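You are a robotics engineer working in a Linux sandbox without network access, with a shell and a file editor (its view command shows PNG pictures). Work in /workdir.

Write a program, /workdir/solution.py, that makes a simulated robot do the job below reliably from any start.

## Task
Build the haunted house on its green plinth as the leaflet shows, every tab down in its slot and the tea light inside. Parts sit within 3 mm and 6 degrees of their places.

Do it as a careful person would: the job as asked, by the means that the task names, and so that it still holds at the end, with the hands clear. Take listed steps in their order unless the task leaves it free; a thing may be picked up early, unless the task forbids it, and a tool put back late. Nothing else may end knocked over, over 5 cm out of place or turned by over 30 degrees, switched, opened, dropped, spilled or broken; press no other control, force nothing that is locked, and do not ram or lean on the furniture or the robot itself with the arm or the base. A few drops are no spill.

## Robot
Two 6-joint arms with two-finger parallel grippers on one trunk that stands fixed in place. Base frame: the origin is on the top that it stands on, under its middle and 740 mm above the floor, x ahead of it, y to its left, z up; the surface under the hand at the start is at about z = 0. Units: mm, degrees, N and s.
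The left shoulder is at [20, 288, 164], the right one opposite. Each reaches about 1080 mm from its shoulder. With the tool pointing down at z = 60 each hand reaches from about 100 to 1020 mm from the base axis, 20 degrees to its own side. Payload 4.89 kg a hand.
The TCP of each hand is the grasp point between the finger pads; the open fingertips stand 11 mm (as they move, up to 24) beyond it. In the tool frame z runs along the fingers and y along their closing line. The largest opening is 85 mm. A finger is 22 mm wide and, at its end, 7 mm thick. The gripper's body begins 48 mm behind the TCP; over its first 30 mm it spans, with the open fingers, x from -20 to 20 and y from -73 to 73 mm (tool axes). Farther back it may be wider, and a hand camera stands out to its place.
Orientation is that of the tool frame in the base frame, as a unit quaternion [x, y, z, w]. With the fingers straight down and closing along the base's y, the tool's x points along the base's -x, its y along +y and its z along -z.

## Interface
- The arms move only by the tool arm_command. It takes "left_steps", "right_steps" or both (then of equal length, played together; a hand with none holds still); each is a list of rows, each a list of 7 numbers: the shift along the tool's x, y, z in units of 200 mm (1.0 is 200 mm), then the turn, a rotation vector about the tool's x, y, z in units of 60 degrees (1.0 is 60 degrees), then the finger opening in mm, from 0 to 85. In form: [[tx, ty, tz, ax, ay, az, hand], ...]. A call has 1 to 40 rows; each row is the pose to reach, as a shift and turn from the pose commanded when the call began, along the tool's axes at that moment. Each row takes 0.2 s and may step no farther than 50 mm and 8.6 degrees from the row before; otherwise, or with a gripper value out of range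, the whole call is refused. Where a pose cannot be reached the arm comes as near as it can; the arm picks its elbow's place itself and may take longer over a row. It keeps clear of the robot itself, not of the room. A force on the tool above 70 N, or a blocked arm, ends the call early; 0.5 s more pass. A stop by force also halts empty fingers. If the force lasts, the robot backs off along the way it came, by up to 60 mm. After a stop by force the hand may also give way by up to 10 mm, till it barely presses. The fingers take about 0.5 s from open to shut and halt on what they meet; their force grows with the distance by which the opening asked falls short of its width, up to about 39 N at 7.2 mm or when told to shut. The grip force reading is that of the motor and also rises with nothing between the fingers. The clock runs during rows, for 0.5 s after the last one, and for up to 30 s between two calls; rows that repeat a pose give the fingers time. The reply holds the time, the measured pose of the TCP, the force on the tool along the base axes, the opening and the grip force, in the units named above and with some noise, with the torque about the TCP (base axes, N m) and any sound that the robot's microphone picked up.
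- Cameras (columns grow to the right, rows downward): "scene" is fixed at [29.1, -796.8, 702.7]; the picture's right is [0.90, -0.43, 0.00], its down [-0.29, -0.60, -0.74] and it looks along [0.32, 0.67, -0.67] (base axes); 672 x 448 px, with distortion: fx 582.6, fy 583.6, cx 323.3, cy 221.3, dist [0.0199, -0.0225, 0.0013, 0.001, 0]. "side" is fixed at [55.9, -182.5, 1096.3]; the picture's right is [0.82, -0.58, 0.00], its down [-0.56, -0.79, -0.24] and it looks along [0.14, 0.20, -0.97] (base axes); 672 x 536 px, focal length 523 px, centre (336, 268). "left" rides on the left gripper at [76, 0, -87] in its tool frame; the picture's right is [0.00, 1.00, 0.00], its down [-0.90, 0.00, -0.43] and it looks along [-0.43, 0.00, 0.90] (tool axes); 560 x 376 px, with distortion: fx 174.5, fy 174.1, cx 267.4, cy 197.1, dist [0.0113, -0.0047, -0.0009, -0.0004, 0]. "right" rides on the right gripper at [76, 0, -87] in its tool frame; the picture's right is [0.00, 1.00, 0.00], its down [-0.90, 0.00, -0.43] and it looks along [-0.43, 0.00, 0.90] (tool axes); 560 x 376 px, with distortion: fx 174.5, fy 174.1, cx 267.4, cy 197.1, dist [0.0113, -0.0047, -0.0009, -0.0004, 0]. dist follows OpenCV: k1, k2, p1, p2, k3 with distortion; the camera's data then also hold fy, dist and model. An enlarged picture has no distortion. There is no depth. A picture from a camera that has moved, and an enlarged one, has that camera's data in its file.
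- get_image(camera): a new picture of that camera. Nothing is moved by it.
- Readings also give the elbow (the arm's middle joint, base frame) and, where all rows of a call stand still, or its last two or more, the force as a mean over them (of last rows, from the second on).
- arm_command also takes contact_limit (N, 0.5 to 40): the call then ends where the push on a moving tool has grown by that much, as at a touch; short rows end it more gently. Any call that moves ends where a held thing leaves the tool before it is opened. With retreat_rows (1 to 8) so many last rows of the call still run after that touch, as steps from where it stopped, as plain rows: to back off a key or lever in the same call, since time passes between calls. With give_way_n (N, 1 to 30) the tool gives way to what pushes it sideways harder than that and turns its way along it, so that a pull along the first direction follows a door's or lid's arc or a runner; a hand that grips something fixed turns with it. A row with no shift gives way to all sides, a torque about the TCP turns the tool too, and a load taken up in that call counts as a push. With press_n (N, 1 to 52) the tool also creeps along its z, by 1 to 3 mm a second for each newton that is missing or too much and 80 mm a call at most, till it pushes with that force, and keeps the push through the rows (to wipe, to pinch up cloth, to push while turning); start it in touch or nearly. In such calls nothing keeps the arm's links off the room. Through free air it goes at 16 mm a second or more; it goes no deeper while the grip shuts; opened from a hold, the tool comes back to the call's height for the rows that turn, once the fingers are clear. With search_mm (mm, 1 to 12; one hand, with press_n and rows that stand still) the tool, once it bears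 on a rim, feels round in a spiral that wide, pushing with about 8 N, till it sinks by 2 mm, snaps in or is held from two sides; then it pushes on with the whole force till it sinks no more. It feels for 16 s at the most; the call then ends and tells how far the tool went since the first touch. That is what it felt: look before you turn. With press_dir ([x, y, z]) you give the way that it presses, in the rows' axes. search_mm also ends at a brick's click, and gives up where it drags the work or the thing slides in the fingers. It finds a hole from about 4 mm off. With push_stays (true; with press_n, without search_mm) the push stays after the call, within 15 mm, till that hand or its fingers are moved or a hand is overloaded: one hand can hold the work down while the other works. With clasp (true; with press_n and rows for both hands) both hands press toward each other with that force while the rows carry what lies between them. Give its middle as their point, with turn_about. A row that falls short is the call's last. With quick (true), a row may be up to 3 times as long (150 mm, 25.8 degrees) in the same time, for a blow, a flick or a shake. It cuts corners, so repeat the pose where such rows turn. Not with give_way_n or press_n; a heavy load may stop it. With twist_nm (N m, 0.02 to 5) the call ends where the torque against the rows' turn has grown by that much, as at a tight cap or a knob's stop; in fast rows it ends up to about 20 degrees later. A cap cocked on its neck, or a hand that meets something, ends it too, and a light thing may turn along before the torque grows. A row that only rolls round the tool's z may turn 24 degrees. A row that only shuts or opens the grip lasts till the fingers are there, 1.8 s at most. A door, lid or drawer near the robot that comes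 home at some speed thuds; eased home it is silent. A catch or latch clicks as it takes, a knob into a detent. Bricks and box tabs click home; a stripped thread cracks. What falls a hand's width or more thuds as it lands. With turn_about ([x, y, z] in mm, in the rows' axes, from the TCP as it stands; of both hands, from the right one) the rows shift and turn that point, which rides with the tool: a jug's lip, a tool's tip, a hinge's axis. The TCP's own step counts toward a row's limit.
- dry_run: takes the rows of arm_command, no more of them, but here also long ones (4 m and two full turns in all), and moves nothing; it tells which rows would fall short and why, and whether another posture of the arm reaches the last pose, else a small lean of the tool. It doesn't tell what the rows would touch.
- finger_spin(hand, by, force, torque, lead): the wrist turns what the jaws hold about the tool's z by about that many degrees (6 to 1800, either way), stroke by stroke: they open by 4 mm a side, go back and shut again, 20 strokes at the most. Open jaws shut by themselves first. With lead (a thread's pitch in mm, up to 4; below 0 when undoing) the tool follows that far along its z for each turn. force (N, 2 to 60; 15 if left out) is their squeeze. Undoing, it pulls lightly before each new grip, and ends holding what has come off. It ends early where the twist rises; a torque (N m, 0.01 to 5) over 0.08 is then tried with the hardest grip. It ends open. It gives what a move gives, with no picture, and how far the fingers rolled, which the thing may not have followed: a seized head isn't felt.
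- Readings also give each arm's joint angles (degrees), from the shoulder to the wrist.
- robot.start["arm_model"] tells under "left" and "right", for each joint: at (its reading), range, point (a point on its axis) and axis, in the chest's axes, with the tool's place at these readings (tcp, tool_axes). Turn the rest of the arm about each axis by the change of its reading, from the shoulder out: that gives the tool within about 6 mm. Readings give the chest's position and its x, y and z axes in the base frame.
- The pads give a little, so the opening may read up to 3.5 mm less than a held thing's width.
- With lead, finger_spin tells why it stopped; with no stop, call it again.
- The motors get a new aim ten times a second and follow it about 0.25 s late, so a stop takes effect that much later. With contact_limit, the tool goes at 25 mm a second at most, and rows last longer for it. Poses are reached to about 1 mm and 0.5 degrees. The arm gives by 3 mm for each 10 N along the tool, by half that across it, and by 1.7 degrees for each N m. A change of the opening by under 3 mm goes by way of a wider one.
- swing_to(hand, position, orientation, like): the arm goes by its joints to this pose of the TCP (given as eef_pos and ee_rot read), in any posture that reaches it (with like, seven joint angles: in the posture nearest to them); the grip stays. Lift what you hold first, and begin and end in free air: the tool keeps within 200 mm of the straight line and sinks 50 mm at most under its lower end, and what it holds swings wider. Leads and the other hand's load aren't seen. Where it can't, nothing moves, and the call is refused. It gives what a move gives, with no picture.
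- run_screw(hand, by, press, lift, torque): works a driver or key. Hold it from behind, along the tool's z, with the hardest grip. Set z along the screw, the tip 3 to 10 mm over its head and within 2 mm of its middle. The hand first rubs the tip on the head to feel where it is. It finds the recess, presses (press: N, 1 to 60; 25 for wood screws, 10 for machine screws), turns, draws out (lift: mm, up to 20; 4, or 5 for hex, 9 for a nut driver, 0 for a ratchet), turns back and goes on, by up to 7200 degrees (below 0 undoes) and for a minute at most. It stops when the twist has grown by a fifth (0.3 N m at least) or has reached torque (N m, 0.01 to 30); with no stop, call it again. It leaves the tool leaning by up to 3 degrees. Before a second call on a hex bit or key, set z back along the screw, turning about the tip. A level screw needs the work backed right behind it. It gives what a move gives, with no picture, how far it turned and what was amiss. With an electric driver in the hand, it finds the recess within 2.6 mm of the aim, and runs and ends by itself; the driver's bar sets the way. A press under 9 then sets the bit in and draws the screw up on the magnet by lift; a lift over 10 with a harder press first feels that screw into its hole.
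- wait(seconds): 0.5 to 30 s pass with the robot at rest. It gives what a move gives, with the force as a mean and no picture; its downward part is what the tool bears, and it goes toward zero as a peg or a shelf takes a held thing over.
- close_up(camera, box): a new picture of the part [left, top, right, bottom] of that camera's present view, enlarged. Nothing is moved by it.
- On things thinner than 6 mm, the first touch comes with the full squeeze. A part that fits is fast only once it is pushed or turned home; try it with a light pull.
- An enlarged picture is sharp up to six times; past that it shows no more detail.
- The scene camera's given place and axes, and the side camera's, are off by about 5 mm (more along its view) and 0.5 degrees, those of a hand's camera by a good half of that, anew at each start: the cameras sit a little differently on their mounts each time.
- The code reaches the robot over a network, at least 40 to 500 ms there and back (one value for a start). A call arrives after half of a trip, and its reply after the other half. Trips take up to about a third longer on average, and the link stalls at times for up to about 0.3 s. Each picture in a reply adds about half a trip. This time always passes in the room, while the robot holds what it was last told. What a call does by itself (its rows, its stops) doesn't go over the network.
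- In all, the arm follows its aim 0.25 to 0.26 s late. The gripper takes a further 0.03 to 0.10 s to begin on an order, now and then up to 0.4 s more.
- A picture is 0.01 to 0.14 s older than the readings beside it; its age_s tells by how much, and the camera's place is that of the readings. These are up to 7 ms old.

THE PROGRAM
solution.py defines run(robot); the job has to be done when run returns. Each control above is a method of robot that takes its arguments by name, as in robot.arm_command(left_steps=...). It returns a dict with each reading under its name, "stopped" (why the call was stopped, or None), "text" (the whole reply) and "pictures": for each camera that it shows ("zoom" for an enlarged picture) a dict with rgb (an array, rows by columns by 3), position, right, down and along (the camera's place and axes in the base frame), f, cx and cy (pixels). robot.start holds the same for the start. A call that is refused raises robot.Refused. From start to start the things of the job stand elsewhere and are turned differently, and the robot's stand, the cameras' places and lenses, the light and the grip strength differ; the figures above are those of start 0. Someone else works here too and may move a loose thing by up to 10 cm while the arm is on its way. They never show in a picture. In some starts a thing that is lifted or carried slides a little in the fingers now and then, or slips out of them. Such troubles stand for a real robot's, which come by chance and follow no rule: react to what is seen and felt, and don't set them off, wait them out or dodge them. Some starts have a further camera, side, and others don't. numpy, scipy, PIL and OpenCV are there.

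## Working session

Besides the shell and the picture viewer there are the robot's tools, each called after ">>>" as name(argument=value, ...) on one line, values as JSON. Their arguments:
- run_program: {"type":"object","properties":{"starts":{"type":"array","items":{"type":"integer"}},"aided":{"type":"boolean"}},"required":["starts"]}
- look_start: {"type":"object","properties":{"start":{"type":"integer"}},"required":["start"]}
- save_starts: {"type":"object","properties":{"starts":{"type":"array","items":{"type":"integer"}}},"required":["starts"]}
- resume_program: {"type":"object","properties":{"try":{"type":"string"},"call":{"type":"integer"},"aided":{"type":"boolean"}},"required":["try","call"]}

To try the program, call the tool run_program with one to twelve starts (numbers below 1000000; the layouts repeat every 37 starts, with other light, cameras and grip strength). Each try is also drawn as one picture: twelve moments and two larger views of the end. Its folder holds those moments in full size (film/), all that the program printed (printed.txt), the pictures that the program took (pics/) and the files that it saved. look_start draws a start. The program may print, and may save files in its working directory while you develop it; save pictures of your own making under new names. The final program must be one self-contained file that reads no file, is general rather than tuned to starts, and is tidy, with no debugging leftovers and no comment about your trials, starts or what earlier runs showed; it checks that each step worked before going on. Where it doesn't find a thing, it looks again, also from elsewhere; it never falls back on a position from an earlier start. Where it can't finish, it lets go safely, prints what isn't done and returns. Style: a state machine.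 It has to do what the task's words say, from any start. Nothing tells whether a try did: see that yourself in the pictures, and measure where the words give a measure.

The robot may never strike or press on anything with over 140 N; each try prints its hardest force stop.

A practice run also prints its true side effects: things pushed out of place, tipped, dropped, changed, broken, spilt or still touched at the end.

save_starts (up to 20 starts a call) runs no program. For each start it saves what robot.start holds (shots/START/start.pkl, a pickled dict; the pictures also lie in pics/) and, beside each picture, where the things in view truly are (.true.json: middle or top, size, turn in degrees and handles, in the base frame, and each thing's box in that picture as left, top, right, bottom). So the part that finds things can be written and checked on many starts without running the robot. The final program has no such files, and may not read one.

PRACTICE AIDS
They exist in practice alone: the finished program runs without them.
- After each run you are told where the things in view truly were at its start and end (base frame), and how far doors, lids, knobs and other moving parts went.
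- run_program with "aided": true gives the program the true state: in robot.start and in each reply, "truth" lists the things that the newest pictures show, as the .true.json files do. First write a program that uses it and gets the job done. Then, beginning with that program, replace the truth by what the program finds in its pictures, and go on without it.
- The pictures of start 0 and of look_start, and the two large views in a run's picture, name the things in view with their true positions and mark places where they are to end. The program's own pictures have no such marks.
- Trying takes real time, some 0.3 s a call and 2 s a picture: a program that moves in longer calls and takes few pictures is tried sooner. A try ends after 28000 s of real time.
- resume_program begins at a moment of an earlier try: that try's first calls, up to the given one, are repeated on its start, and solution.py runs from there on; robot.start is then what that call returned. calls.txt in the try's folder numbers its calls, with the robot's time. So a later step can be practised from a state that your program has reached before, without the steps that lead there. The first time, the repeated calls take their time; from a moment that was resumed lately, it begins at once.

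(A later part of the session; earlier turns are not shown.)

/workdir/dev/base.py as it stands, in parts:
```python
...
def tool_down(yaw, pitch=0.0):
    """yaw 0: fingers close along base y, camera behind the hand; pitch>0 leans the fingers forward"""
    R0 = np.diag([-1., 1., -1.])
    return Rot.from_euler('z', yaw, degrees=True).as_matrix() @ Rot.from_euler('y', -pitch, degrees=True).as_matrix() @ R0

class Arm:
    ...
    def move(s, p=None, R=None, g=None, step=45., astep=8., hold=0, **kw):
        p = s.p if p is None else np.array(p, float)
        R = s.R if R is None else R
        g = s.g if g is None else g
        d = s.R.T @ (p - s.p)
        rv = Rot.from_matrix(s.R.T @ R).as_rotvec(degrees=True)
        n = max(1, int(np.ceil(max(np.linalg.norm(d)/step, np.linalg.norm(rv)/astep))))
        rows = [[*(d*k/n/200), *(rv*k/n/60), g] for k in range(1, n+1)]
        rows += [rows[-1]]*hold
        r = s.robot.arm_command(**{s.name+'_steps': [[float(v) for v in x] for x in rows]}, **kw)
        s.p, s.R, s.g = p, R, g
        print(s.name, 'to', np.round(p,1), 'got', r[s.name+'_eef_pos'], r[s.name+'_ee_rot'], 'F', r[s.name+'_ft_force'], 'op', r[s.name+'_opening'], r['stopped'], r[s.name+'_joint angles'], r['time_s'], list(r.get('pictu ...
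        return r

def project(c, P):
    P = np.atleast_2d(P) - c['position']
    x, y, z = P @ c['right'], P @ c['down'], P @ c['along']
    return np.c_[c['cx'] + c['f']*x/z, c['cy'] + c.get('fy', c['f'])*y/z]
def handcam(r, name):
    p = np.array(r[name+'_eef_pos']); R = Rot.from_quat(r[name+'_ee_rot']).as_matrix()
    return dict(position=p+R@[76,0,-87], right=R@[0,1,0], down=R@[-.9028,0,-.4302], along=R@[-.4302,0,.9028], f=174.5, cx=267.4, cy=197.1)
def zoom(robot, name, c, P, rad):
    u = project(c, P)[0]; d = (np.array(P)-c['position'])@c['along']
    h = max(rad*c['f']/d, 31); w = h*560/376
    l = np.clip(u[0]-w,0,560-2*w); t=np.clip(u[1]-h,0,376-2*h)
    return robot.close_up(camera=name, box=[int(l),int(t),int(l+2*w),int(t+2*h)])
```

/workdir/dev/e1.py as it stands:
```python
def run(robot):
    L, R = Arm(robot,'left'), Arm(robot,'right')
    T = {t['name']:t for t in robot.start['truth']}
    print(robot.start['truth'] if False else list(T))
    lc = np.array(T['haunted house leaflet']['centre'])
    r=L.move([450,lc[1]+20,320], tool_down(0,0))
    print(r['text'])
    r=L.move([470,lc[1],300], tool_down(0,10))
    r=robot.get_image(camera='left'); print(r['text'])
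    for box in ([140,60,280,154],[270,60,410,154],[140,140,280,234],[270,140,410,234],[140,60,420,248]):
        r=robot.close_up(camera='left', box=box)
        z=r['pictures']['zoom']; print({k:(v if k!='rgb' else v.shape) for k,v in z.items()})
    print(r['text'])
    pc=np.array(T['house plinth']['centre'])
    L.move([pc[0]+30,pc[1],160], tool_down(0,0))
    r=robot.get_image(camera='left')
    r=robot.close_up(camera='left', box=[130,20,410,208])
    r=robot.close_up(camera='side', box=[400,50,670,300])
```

View /tmp/m.png

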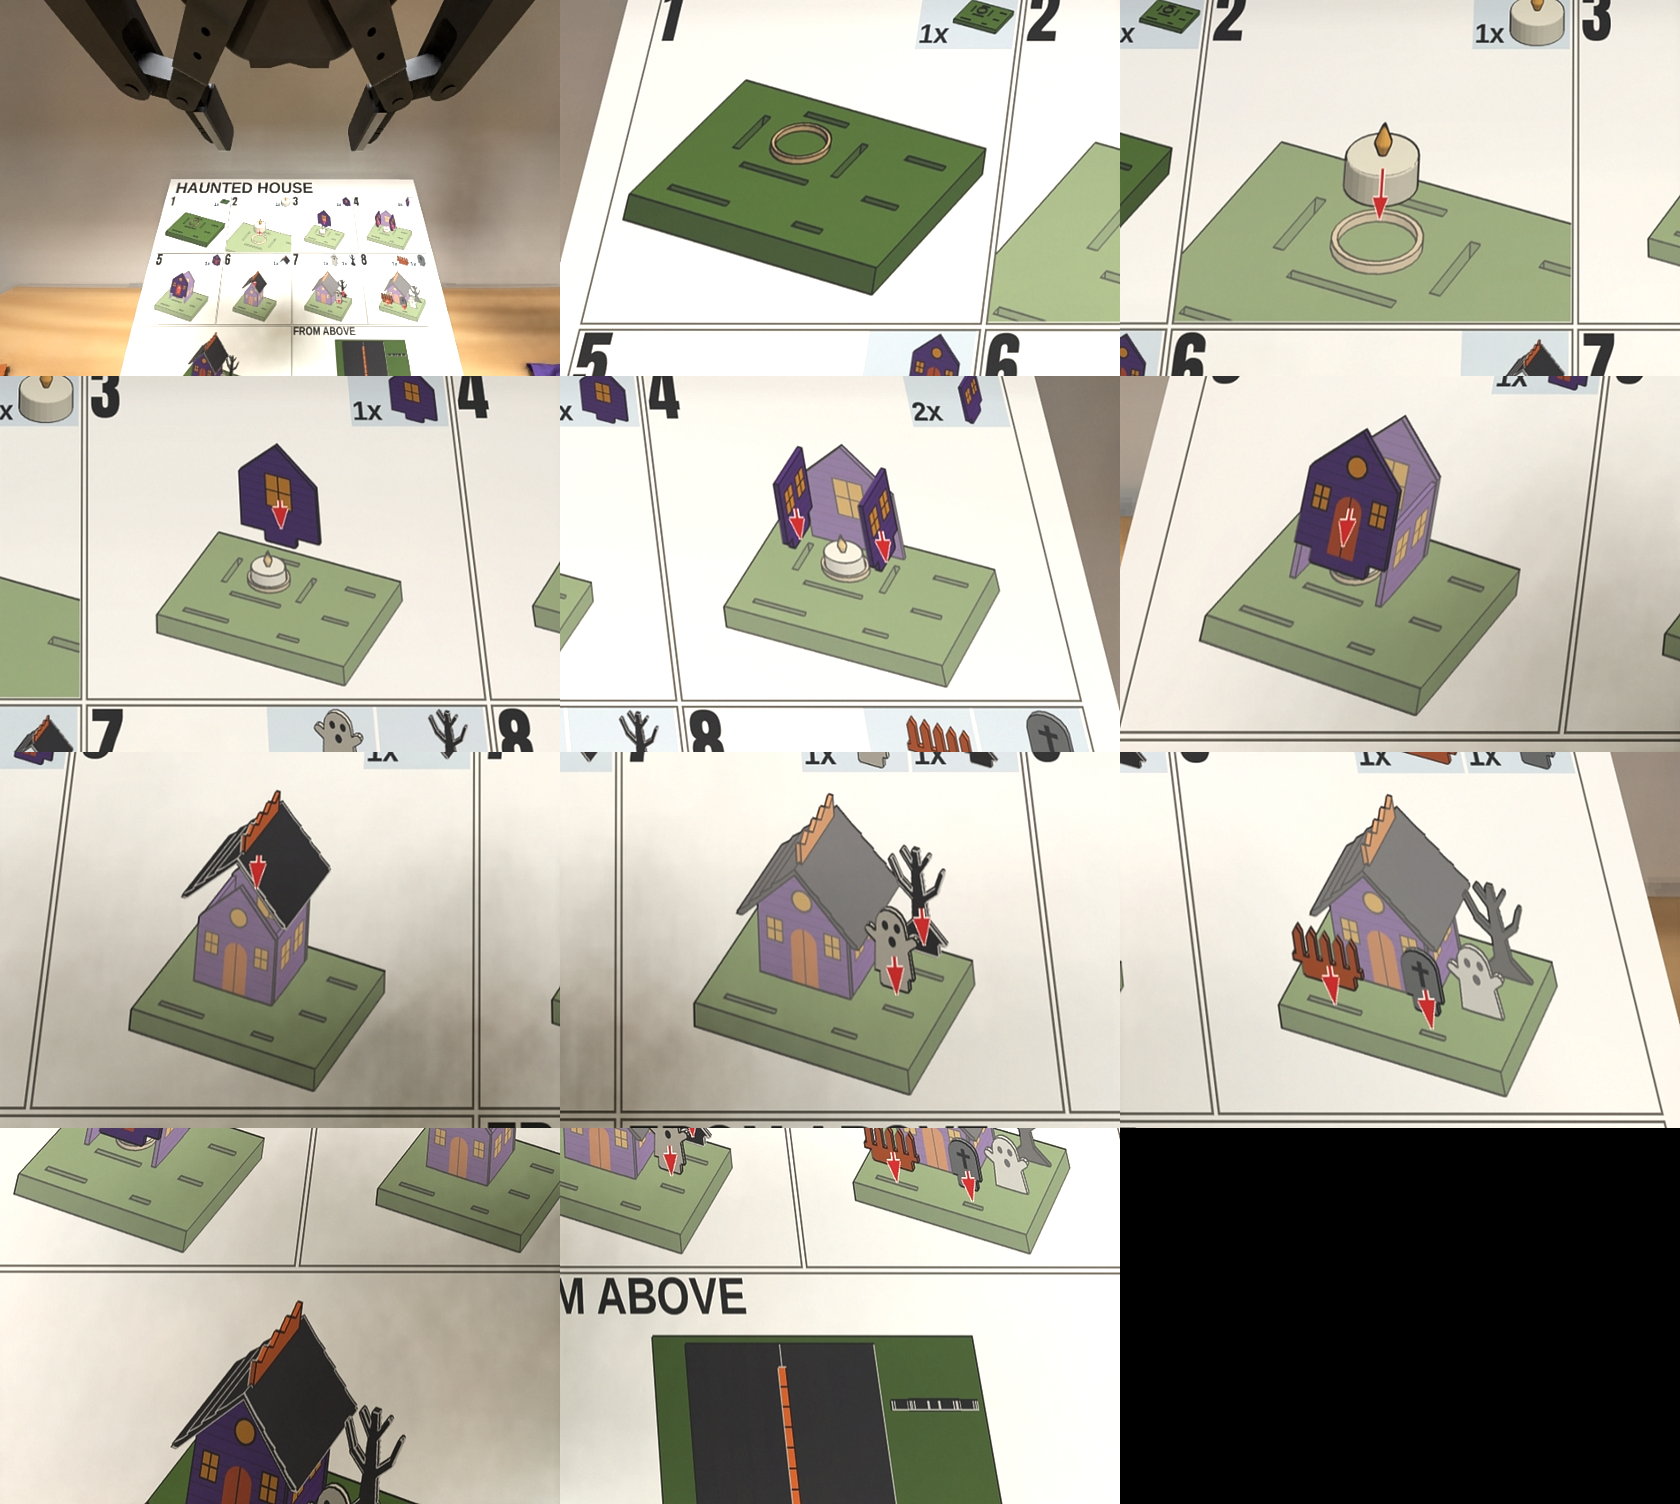

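```bash
cd /workdir; cat > dev/util.py <<'E'
import pickle,json,glob,cv2,numpy as np
def load_start(s):
    d=pickle.load(open(f'/workdir/shots/{s}/start.pkl','rb'))
    th={}
    for f in glob.glob(f'/workdir/shots/{s}/pics/*.true.json'):
        for t in json.load(open(f))['things']: th[(t['name'],tuple(t['centre']))]=t
    T={}
    for k,t in sorted(th.items()): T[k[0] if k[0] not in T else k[0]+'2']=t
    return d,T
def load_pic(f):
    f=f.replace('.png','').replace('.json','')
    c=json.load(open(f+'.json')); 
    for k in ('position','right','down','along'): c[k]=np.array(c[k])
    c['rgb']=cv2.imread(f+'.png')[...,::-1].copy(); return c
def proj(c,P):
    P=np.asarray(P,float)-c['position']
    z=P@c['along']; z=np.where(z>1,z,np.nan); x=P@c['right']/z; y=P@c['down']/z
    if c.get('dist') is not None:
        k1,k2,p1,p2,k3=c['dist']; r=x*x+y*y; s=1+k1*r+k2*r*r+k3*r**3
        x,y=x*s+2*p1*x*y+p2*(r+2*x*x), y*s+p1*(r+2*y*y)+2*p2*x*y
    return np.stack([c['cx']+c['f']*x,c['cy']+c.get('fy',c['f'])*y],-1)
def rect(c,o,a,b,ar,br,res,off=0.0):
    A,B=np.meshgrid(np.arange(*ar,res if ar[1]>ar[0] else -res),np.arange(*br,res if br[1]>br[0] else -res))
    P=np.array(o,float)+A[...,None]*np.array(a)+B[...,None]*np.array(b)
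    u=np.nan_to_num(proj(c,P),nan=-10).astype(np.float32)+off
    return cv2.remap(c['rgb'],u[...,0],u[...,1],cv2.INTER_CUBIC)
def axes(yaw):
    a=np.radians(yaw); return np.array([np.cos(a),np.sin(a),0]),np.array([-np.sin(a),np.cos(a),0])
def grid(ims,cols):
    h=max(i.shape[0] for i in ims); w=max(i.shape[1] for i in ims); rows=(len(ims)+cols-1)//cols
    M=np.zeros((rows*h,cols*w,3),np.uint8)
    for k,i in enumerate(ims):
        if i.ndim==2: i=np.dstack([i]*3)
        M[k//cols*h:k//cols*h+i.shape[0],k%cols*w:k%cols*w+i.shape[1]]=i
    return M
def save(f,im): cv2.imwrite(f,im[...,::-1] if im.ndim==3 else im)
E
python3 - <<'E'
import sys; sys.path.insert(0,'dev')
from util import *
ims=[]
for s in range(37):
    d,T=load_start(s); t=T['house plinth']; a,b=axes(t['yaw'])
    best=None
    for n,c in d['pictures'].items():
        im=rect(c,[*t['centre'][:2],24],a,b,(-115,115),(90,-90),1.0)
        f=im.astype(float); g=((f[...,1]>f[...,0]*1.1)&(f[...,1]>f[...,2]*1.1)).mean()
        sc=g**3*c['f']/np.linalg.norm(c['position']-t['centre'])
        if best is None or sc>best[0]: best=(sc,im)
    im=best[1]; cv2.putText(im,str(s),(2,14),0,.5,(255,255,0),1); ims.append(im)
save('/tmp/m.png',grid(ims,7))
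E
```

```text
(no output)
```

View /tmp/m.png

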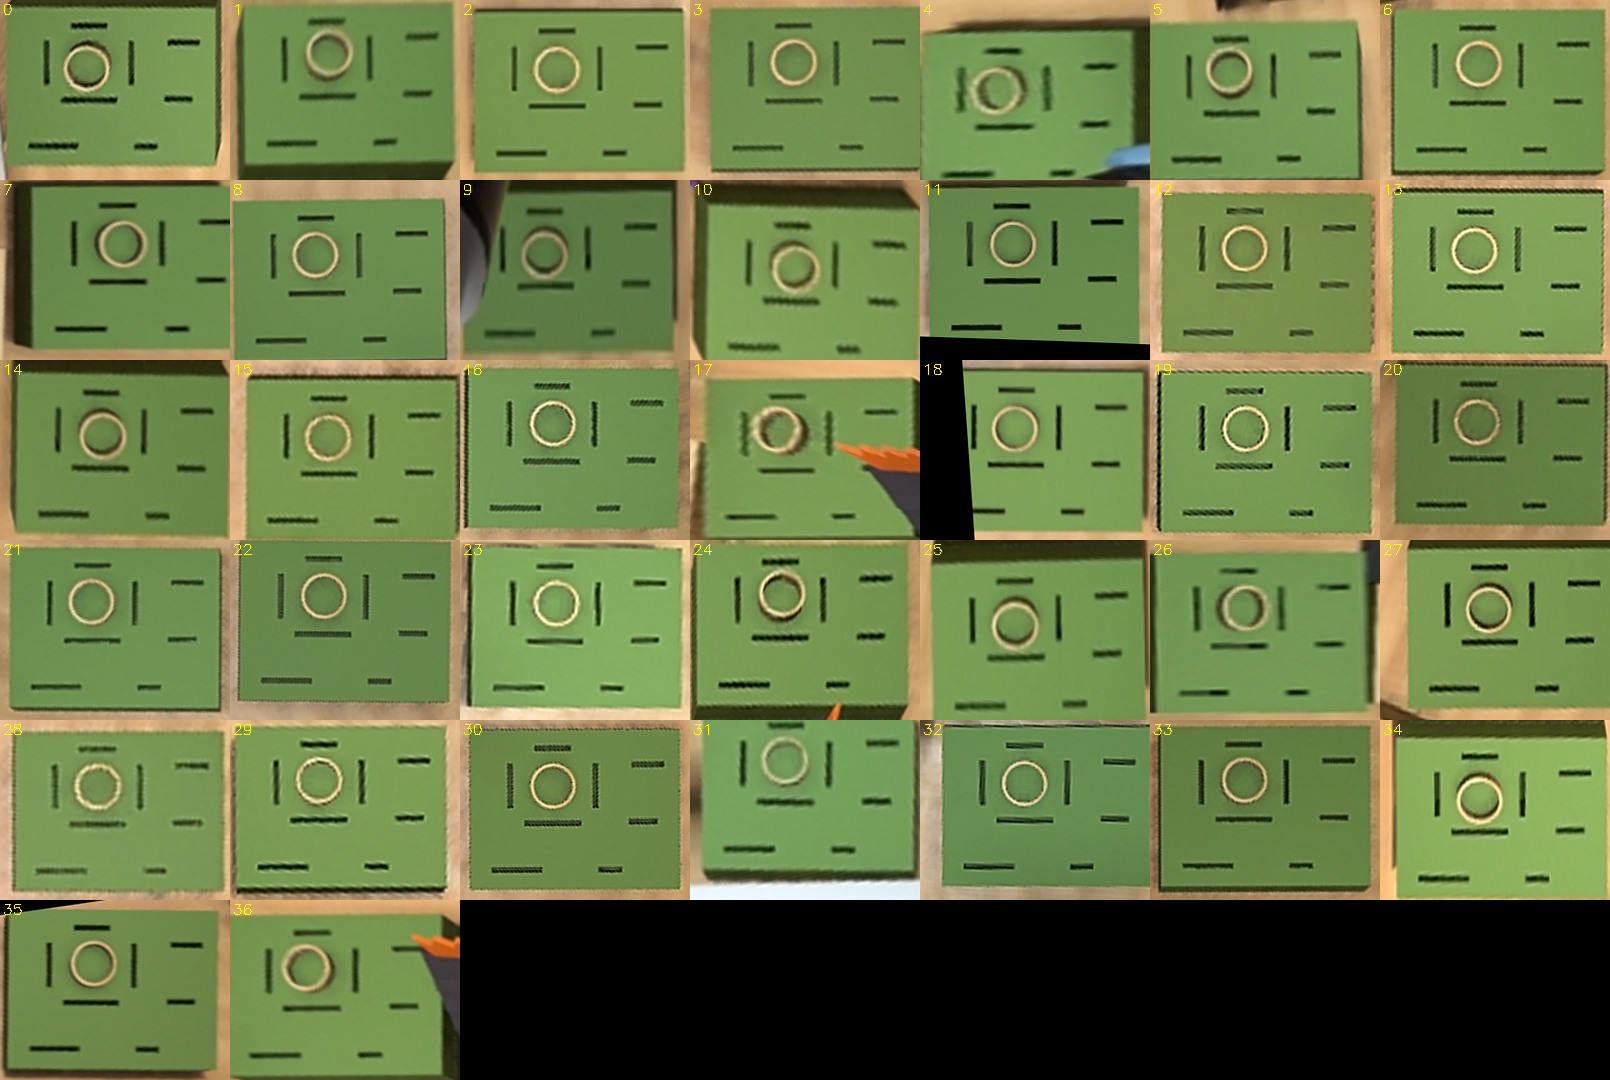

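```bash
cd /workdir; cat >> dev/base.py <<'E'
def campose(pos, yaw, tilt):
    """tool pose with the camera at pos; tilt = lean of the view from straight down, toward the yaw direction"""
    R = tool_down(yaw, tilt-25.48)
    return np.array(pos,float)-R@[76,0,-87], R
def go(A,p,R=None,g=None,**kw):
    r=A.move(p,R,g,hold=3,**kw)
    return r
E
cat > dev/e3.py <<'E'
def run(robot):
    L, R = Arm(robot,'left'), Arm(robot,'right')
    T = {}
    for t in robot.start['truth']: T[t['name'] if t['name'] not in T else t['name']+'2']=t
    pc=np.array(T['house plinth']['centre']); pc[2]=24
    log=[]
    for A,sg in ((L,1),(R,-1)):
        go(A,[380,sg*200,300],tool_down(0))
        for yaw,h,pitch,off in ((0,200,0,30),(-sg*60,150,0,30),(-sg*120,200,0,30),(-sg*180,170,0,30),(-sg*90,220,15,-20),(sg*45,170,0,30)):
            a=np.array([np.cos(np.radians(yaw)),np.sin(np.radians(yaw)),0])
            if abs(yaw)==45: go(A,None,tool_down(-sg*20))
            r=go(A,pc+a*(off+50)+[0,0,h-24],tool_down(yaw,pitch))
            c=handcam(r,A.name)
            z=zoom(robot,A.name,c,pc,125); log.append((A.name,{k:v for k,v in r.items() if k not in('pictures','truth')},z['pictures']['zoom']))
            if yaw==0:
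                robot.get_image(camera=A.name)
        go(A,[380,sg*300,300],tool_down(0))
    pickle.dump(log,open('cal.pkl','wb'))
    # parts
    for A,B,sg,names in ((L,R,1,['back gable','door gable','side wall']),(R,L,-1,['bare tree','ghost figure','gravestone','picket fence','house roof'])):
        S=np.array([330,sg*60,260.])
        p,Rm=campose([330,-sg*150,290],sg*90,105)
        p,Rm=campose([330,-sg*170,270],sg*90,95)
        go(B,[330,-sg*200,330],tool_down(sg*90,30))
        rb=go(B,p,Rm); c=handcam(rb,B.name)
        S=np.array([330,sg*60,250.])
        for n in names:
            t=T[n]; q=np.array(t['centre']); top=t['foot_top_z'][1]
            yaw=-90 if sg==1 else 90
            gz=top-(10 if n!='house roof' else 3)
            if n=='house roof': yaw=0
            go(A,[q[0],q[1],230],tool_down(yaw),30)
            go(A,[q[0],q[1],gz+50]); robot.get_image(camera=A.name)
            go(A,[q[0],q[1],gz],contact_limit=8)
            r=A.move(g=0); print(n,'grip',r[A.name+'_opening'],r[A.name+'_grasp_force'],r[A.name+'_moment'])
            r=go(A,[q[0],q[1],gz+30],step=10)
            go(A,[q[0],q[1],250])
            robot.get_image(camera=A.name)
            for y2 in (0,-sg*180) if n!='house roof' else (0,90):
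                if y2==-sg*180: go(A,S,tool_down(-sg*90))
                r=go(A,S,tool_down(y2))
                z=zoom(robot,B.name,c,S-[0,0,(gz-t['foot_top_z'][0])/2-5],t['size'][2]/2+18)
                log.append((n,{k:v for k,v in r.items() if k not in('pictures','truth')},z['pictures']['zoom'],z.get('truth')))
            go(A,[q[0],q[1],250],tool_down(yaw))
            go(A,[q[0],q[1],gz+20])
            go(A,[q[0],q[1],gz],contact_limit=8)
            A.move(g=30)
            go(A,[q[0],q[1],250])
        go(B,[330,-sg*250,330],tool_down(sg*90,0))
        pickle.dump(log,open('cal.pkl','wb'))
E
cat dev/base.py dev/e3.py > solution.py
```

```text
(no output)
```

>>> run_program(starts=[3], aided=true)

```text
start 3: the program ran to its end; ended at 326 s after 181 calls; force stops 0; side effects: none; picture: runs/006_start3/film.png
truly, at the start (base frame, mm): house plinth middle [309.0, -37.0, 15.0], turned -76.0 degrees; back gable middle [310.0, 350.0, 67.0], turned -90.0 degrees; side wall middle [236.0, 350.0, 44.0], turned -90.0 degrees; door gable middle [310.0, 230.0, 67.0], turned -90.0 degrees; bare tree middle [310.0, -365.0, 54.0], turned -90.0 degrees; ghost figure middle [310.0, -448.0, 41.0], turned -90.0 degrees; gravestone middle [236.0, -450.0, 32.0], turned -90.0 degrees; picket fence middle [236.0, -368.0, 27.0], turned -90.0 degrees; side wall middle [236.0, 230.0, 44.0], turned -90.0 degrees; battery tea light middle [164.0, -92.0, 18.0], turned 12.0 degrees; house roof middle [273.0, -245.0, 56.0], turned -90.0 degrees; purple t-shirt middle [482.0, -455.0, 36.0], its own corners (two of the hem, then the upper outer ends) [[483.0, -375.0, 2.0], [493.0, -447.0, 2.0], [390.0, -502.0, 1.0], [565.0, -400.0, 1.0]], the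 middle of its top edge [469.0, -537.0, 5.0], 19% lying open; haunted house leaflet middle [599.0, -10.0, 133.0], turned -83.0 degrees; figure holder middle [273.0, -330.0, 8.0], turned -90.0 degrees; orange t-shirt middle [478.0, 375.0, 36.0], its own corners (two of the hem, then the upper outer ends) [[477.0, 296.0, 2.0], [467.0, 368.0, 2.0], [570.0, 422.0, 1.0], [395.0, 320.0, 1.0]], the middle of its top edge [491.0, 457.0, 5.0], 20% lying open; wall holder middle [273.0, 250.0, 8.0], turned -90.0 degrees
truly, at the end (base frame, mm): house plinth middle [309.0, -37.0, 15.0], turned -76.0 degrees; back gable middle [377.0, 349.0, 18.0], turned -91.0 degrees; side wall middle [236.0, 350.0, 44.0], turned -90.0 degrees; door gable middle [311.0, 230.0, 67.0], turned -90.0 degrees; bare tree middle [309.0, -378.0, 59.0], turned -91.0 degrees; ghost figure middle [308.0, -449.0, 41.0], turned -90.0 degrees; gravestone middle [234.0, -450.0, 32.0], turned -91.0 degrees; picket fence middle [235.0, -368.0, 27.0], turned -91.0 degrees; side wall middle [236.0, 230.0, 44.0], turned -90.0 degrees; battery tea light middle [164.0, -92.0, 18.0], turned 12.0 degrees; house roof middle [273.0, -245.0, 56.0], turned -91.0 degrees; figure holder middle [272.0, -330.0, 8.0], turned -91.0 degrees; wall holder middle [273.0, 250.0, 8.0], turned -90.0 degrees; orange t-shirt middle [478.0, 376.0, 34.0], its own corners (two of the hem, then the upper outer ends) [[477.0, 296.0, 2.0], [468.0, 369.0, 2.0], [570.0, 422.0, 1.0], [395.0, 320.0, 1.0]], the middle of its top edge [492.0, 459.0, 5.0], 20% lying open
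4.0] [-0.706, 0.708, 0.0, -0.001] F [-0.2, -0.5, 0.4] op 30.2 None [-31.3, -48.9, 0.0, 109.5, 60.5, 90.1, -121.2] 292.9 []
right to [ 273. -245.  230.] got [271.6, -245.4, 373.0] [0.0, 1.0, -0.002, -0.003] F [-0.5, 0.0, -0.5] op 30.2 None [10.4, -34.1, 0.0, 109.4, 74.9, 90.1, 10.4] 296.5 []
right to [ 273. -245.  144.] got [270.8, -243.7, 288.2] [0.0, 1.0, -0.002, -0.003] F [0.0, 0.1, 0.2] op 30.2 None [10.8, -36.0, 0.0, 122.6, 86.3, 90.1, 10.9] 298.1 []
right to [ 273. -245.   94.] got [270.0, -244.6, 238.1] [0.0, 1.0, -0.002, -0.003] F [-0.2, 0.4, -0.5] op 30.2 None [10.7, -36.2, 0.0, 130.0, 93.5, 90.1, 10.7] 301.4 []
right to [ 273. -245.   94.] got [269.9, -244.6, 238.1] [0.0, 1.0, -0.002, 0.002] F [0.0, 0.3, 1.1] op 0.4 None [10.8, -36.5, 0.0, 130.3, 93.9, 90.2, 10.8] 302.5 []
house roof grip 0.4 30.4 [-0.02, 0.0, 0.02]
right to [ 273. -245.  124.] got [269.1, -244.6, 267.3] [0.0, 1.0, -0.002, 0.002] F [-0.5, -0.2, 0.3] op 0.4 None [10.8, -36.7, 0.0, 126.1, 89.5, 90.2, 10.8] 304.3 []
right to [ 273. -245.  250.] got [271.4, -242.2, 393.1] [0.0, 1.0, -0.001, -0.001] F [-0.4, -0.8, 0.5] op 0.4 None [11.2, -33.2, 0.0, 106.0, 72.8, 90.1, 11.2] 306.1 []
right to [330. -60. 250.] got [327.9, -58.8, 394.0] [0.0, 1.0, -0.001, -0.001] F [-0.3, 0.1, 0.0] op 0.4 None [36.1, -8.0, 0.0, 90.4, 82.3, 90.0, 36.2] 308.4 []
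right to [330. -60. 250.] got [327.7, -59.7, 393.5] [-0.707, 0.707, 0.0, -0.001] F [0.2, 0.9, 0.2] op 0.4 None [36.0, -8.1, 0.0, 90.7, 82.4, 90.0, -54.0] 312.3 []
right to [ 273. -245.  250.] got [272.8, -245.6, 393.5] [-0.001, 1.0, 0.001, 0.001] F [0.0, 0.8, 0.6] op 0.4 None [10.1, -33.5, 0.0, 106.2, 72.8, 89.9, 10.1] 316.0 []
right to [ 273. -245.  114.] got [272.0, -244.1, 258.1] [-0.001, 1.0, 0.001, 0.001] F [-0.8, 0.0, 0.0] op 0.4 None [10.5, -36.4, 0.0, 127.3, 91.1, 89.9, 10.4] 318.0 []
right to [ 273. -245.   94.] got [273.4, -245.9, 238.4] [-0.001, 1.0, 0.001, 0.001] F [0.4, 0.0, -0.4] op 0.4 None [10.0, -36.2, 0.0, 130.2, 94.1, 89.9, 9.9] 320.0 []
right to [ 273. -245.   94.] got [273.4, -245.9, 238.3] [-0.001, 1.0, 0.001, 0.001] F [0.5, -0.5, 0.8] op 30.0 None [10.0, -36.2, 0.0, 130.2, 94.1, 89.9, 9.9] 321.0 []
right to [ 273. -245.  250.] got [268.8, -244.1, 391.8] [-0.001, 1.0, 0.001, 0.001] F [0.3, 0.1, 0.2] op 30.0 None [10.7, -33.9, 0.0, 106.6, 72.8, 89.9, 10.6] 323.1 []
left to [330. 250. 330.] got [329.1, 250.3, 413.7] [0.708, 0.706, 0.003, 0.002] F [-1.1, -0.1, 0.0] op 30.1 None [7.5, -26.4, 0.0, 100.0, 74.0, 90.2, -82.7] 326.1 []
```

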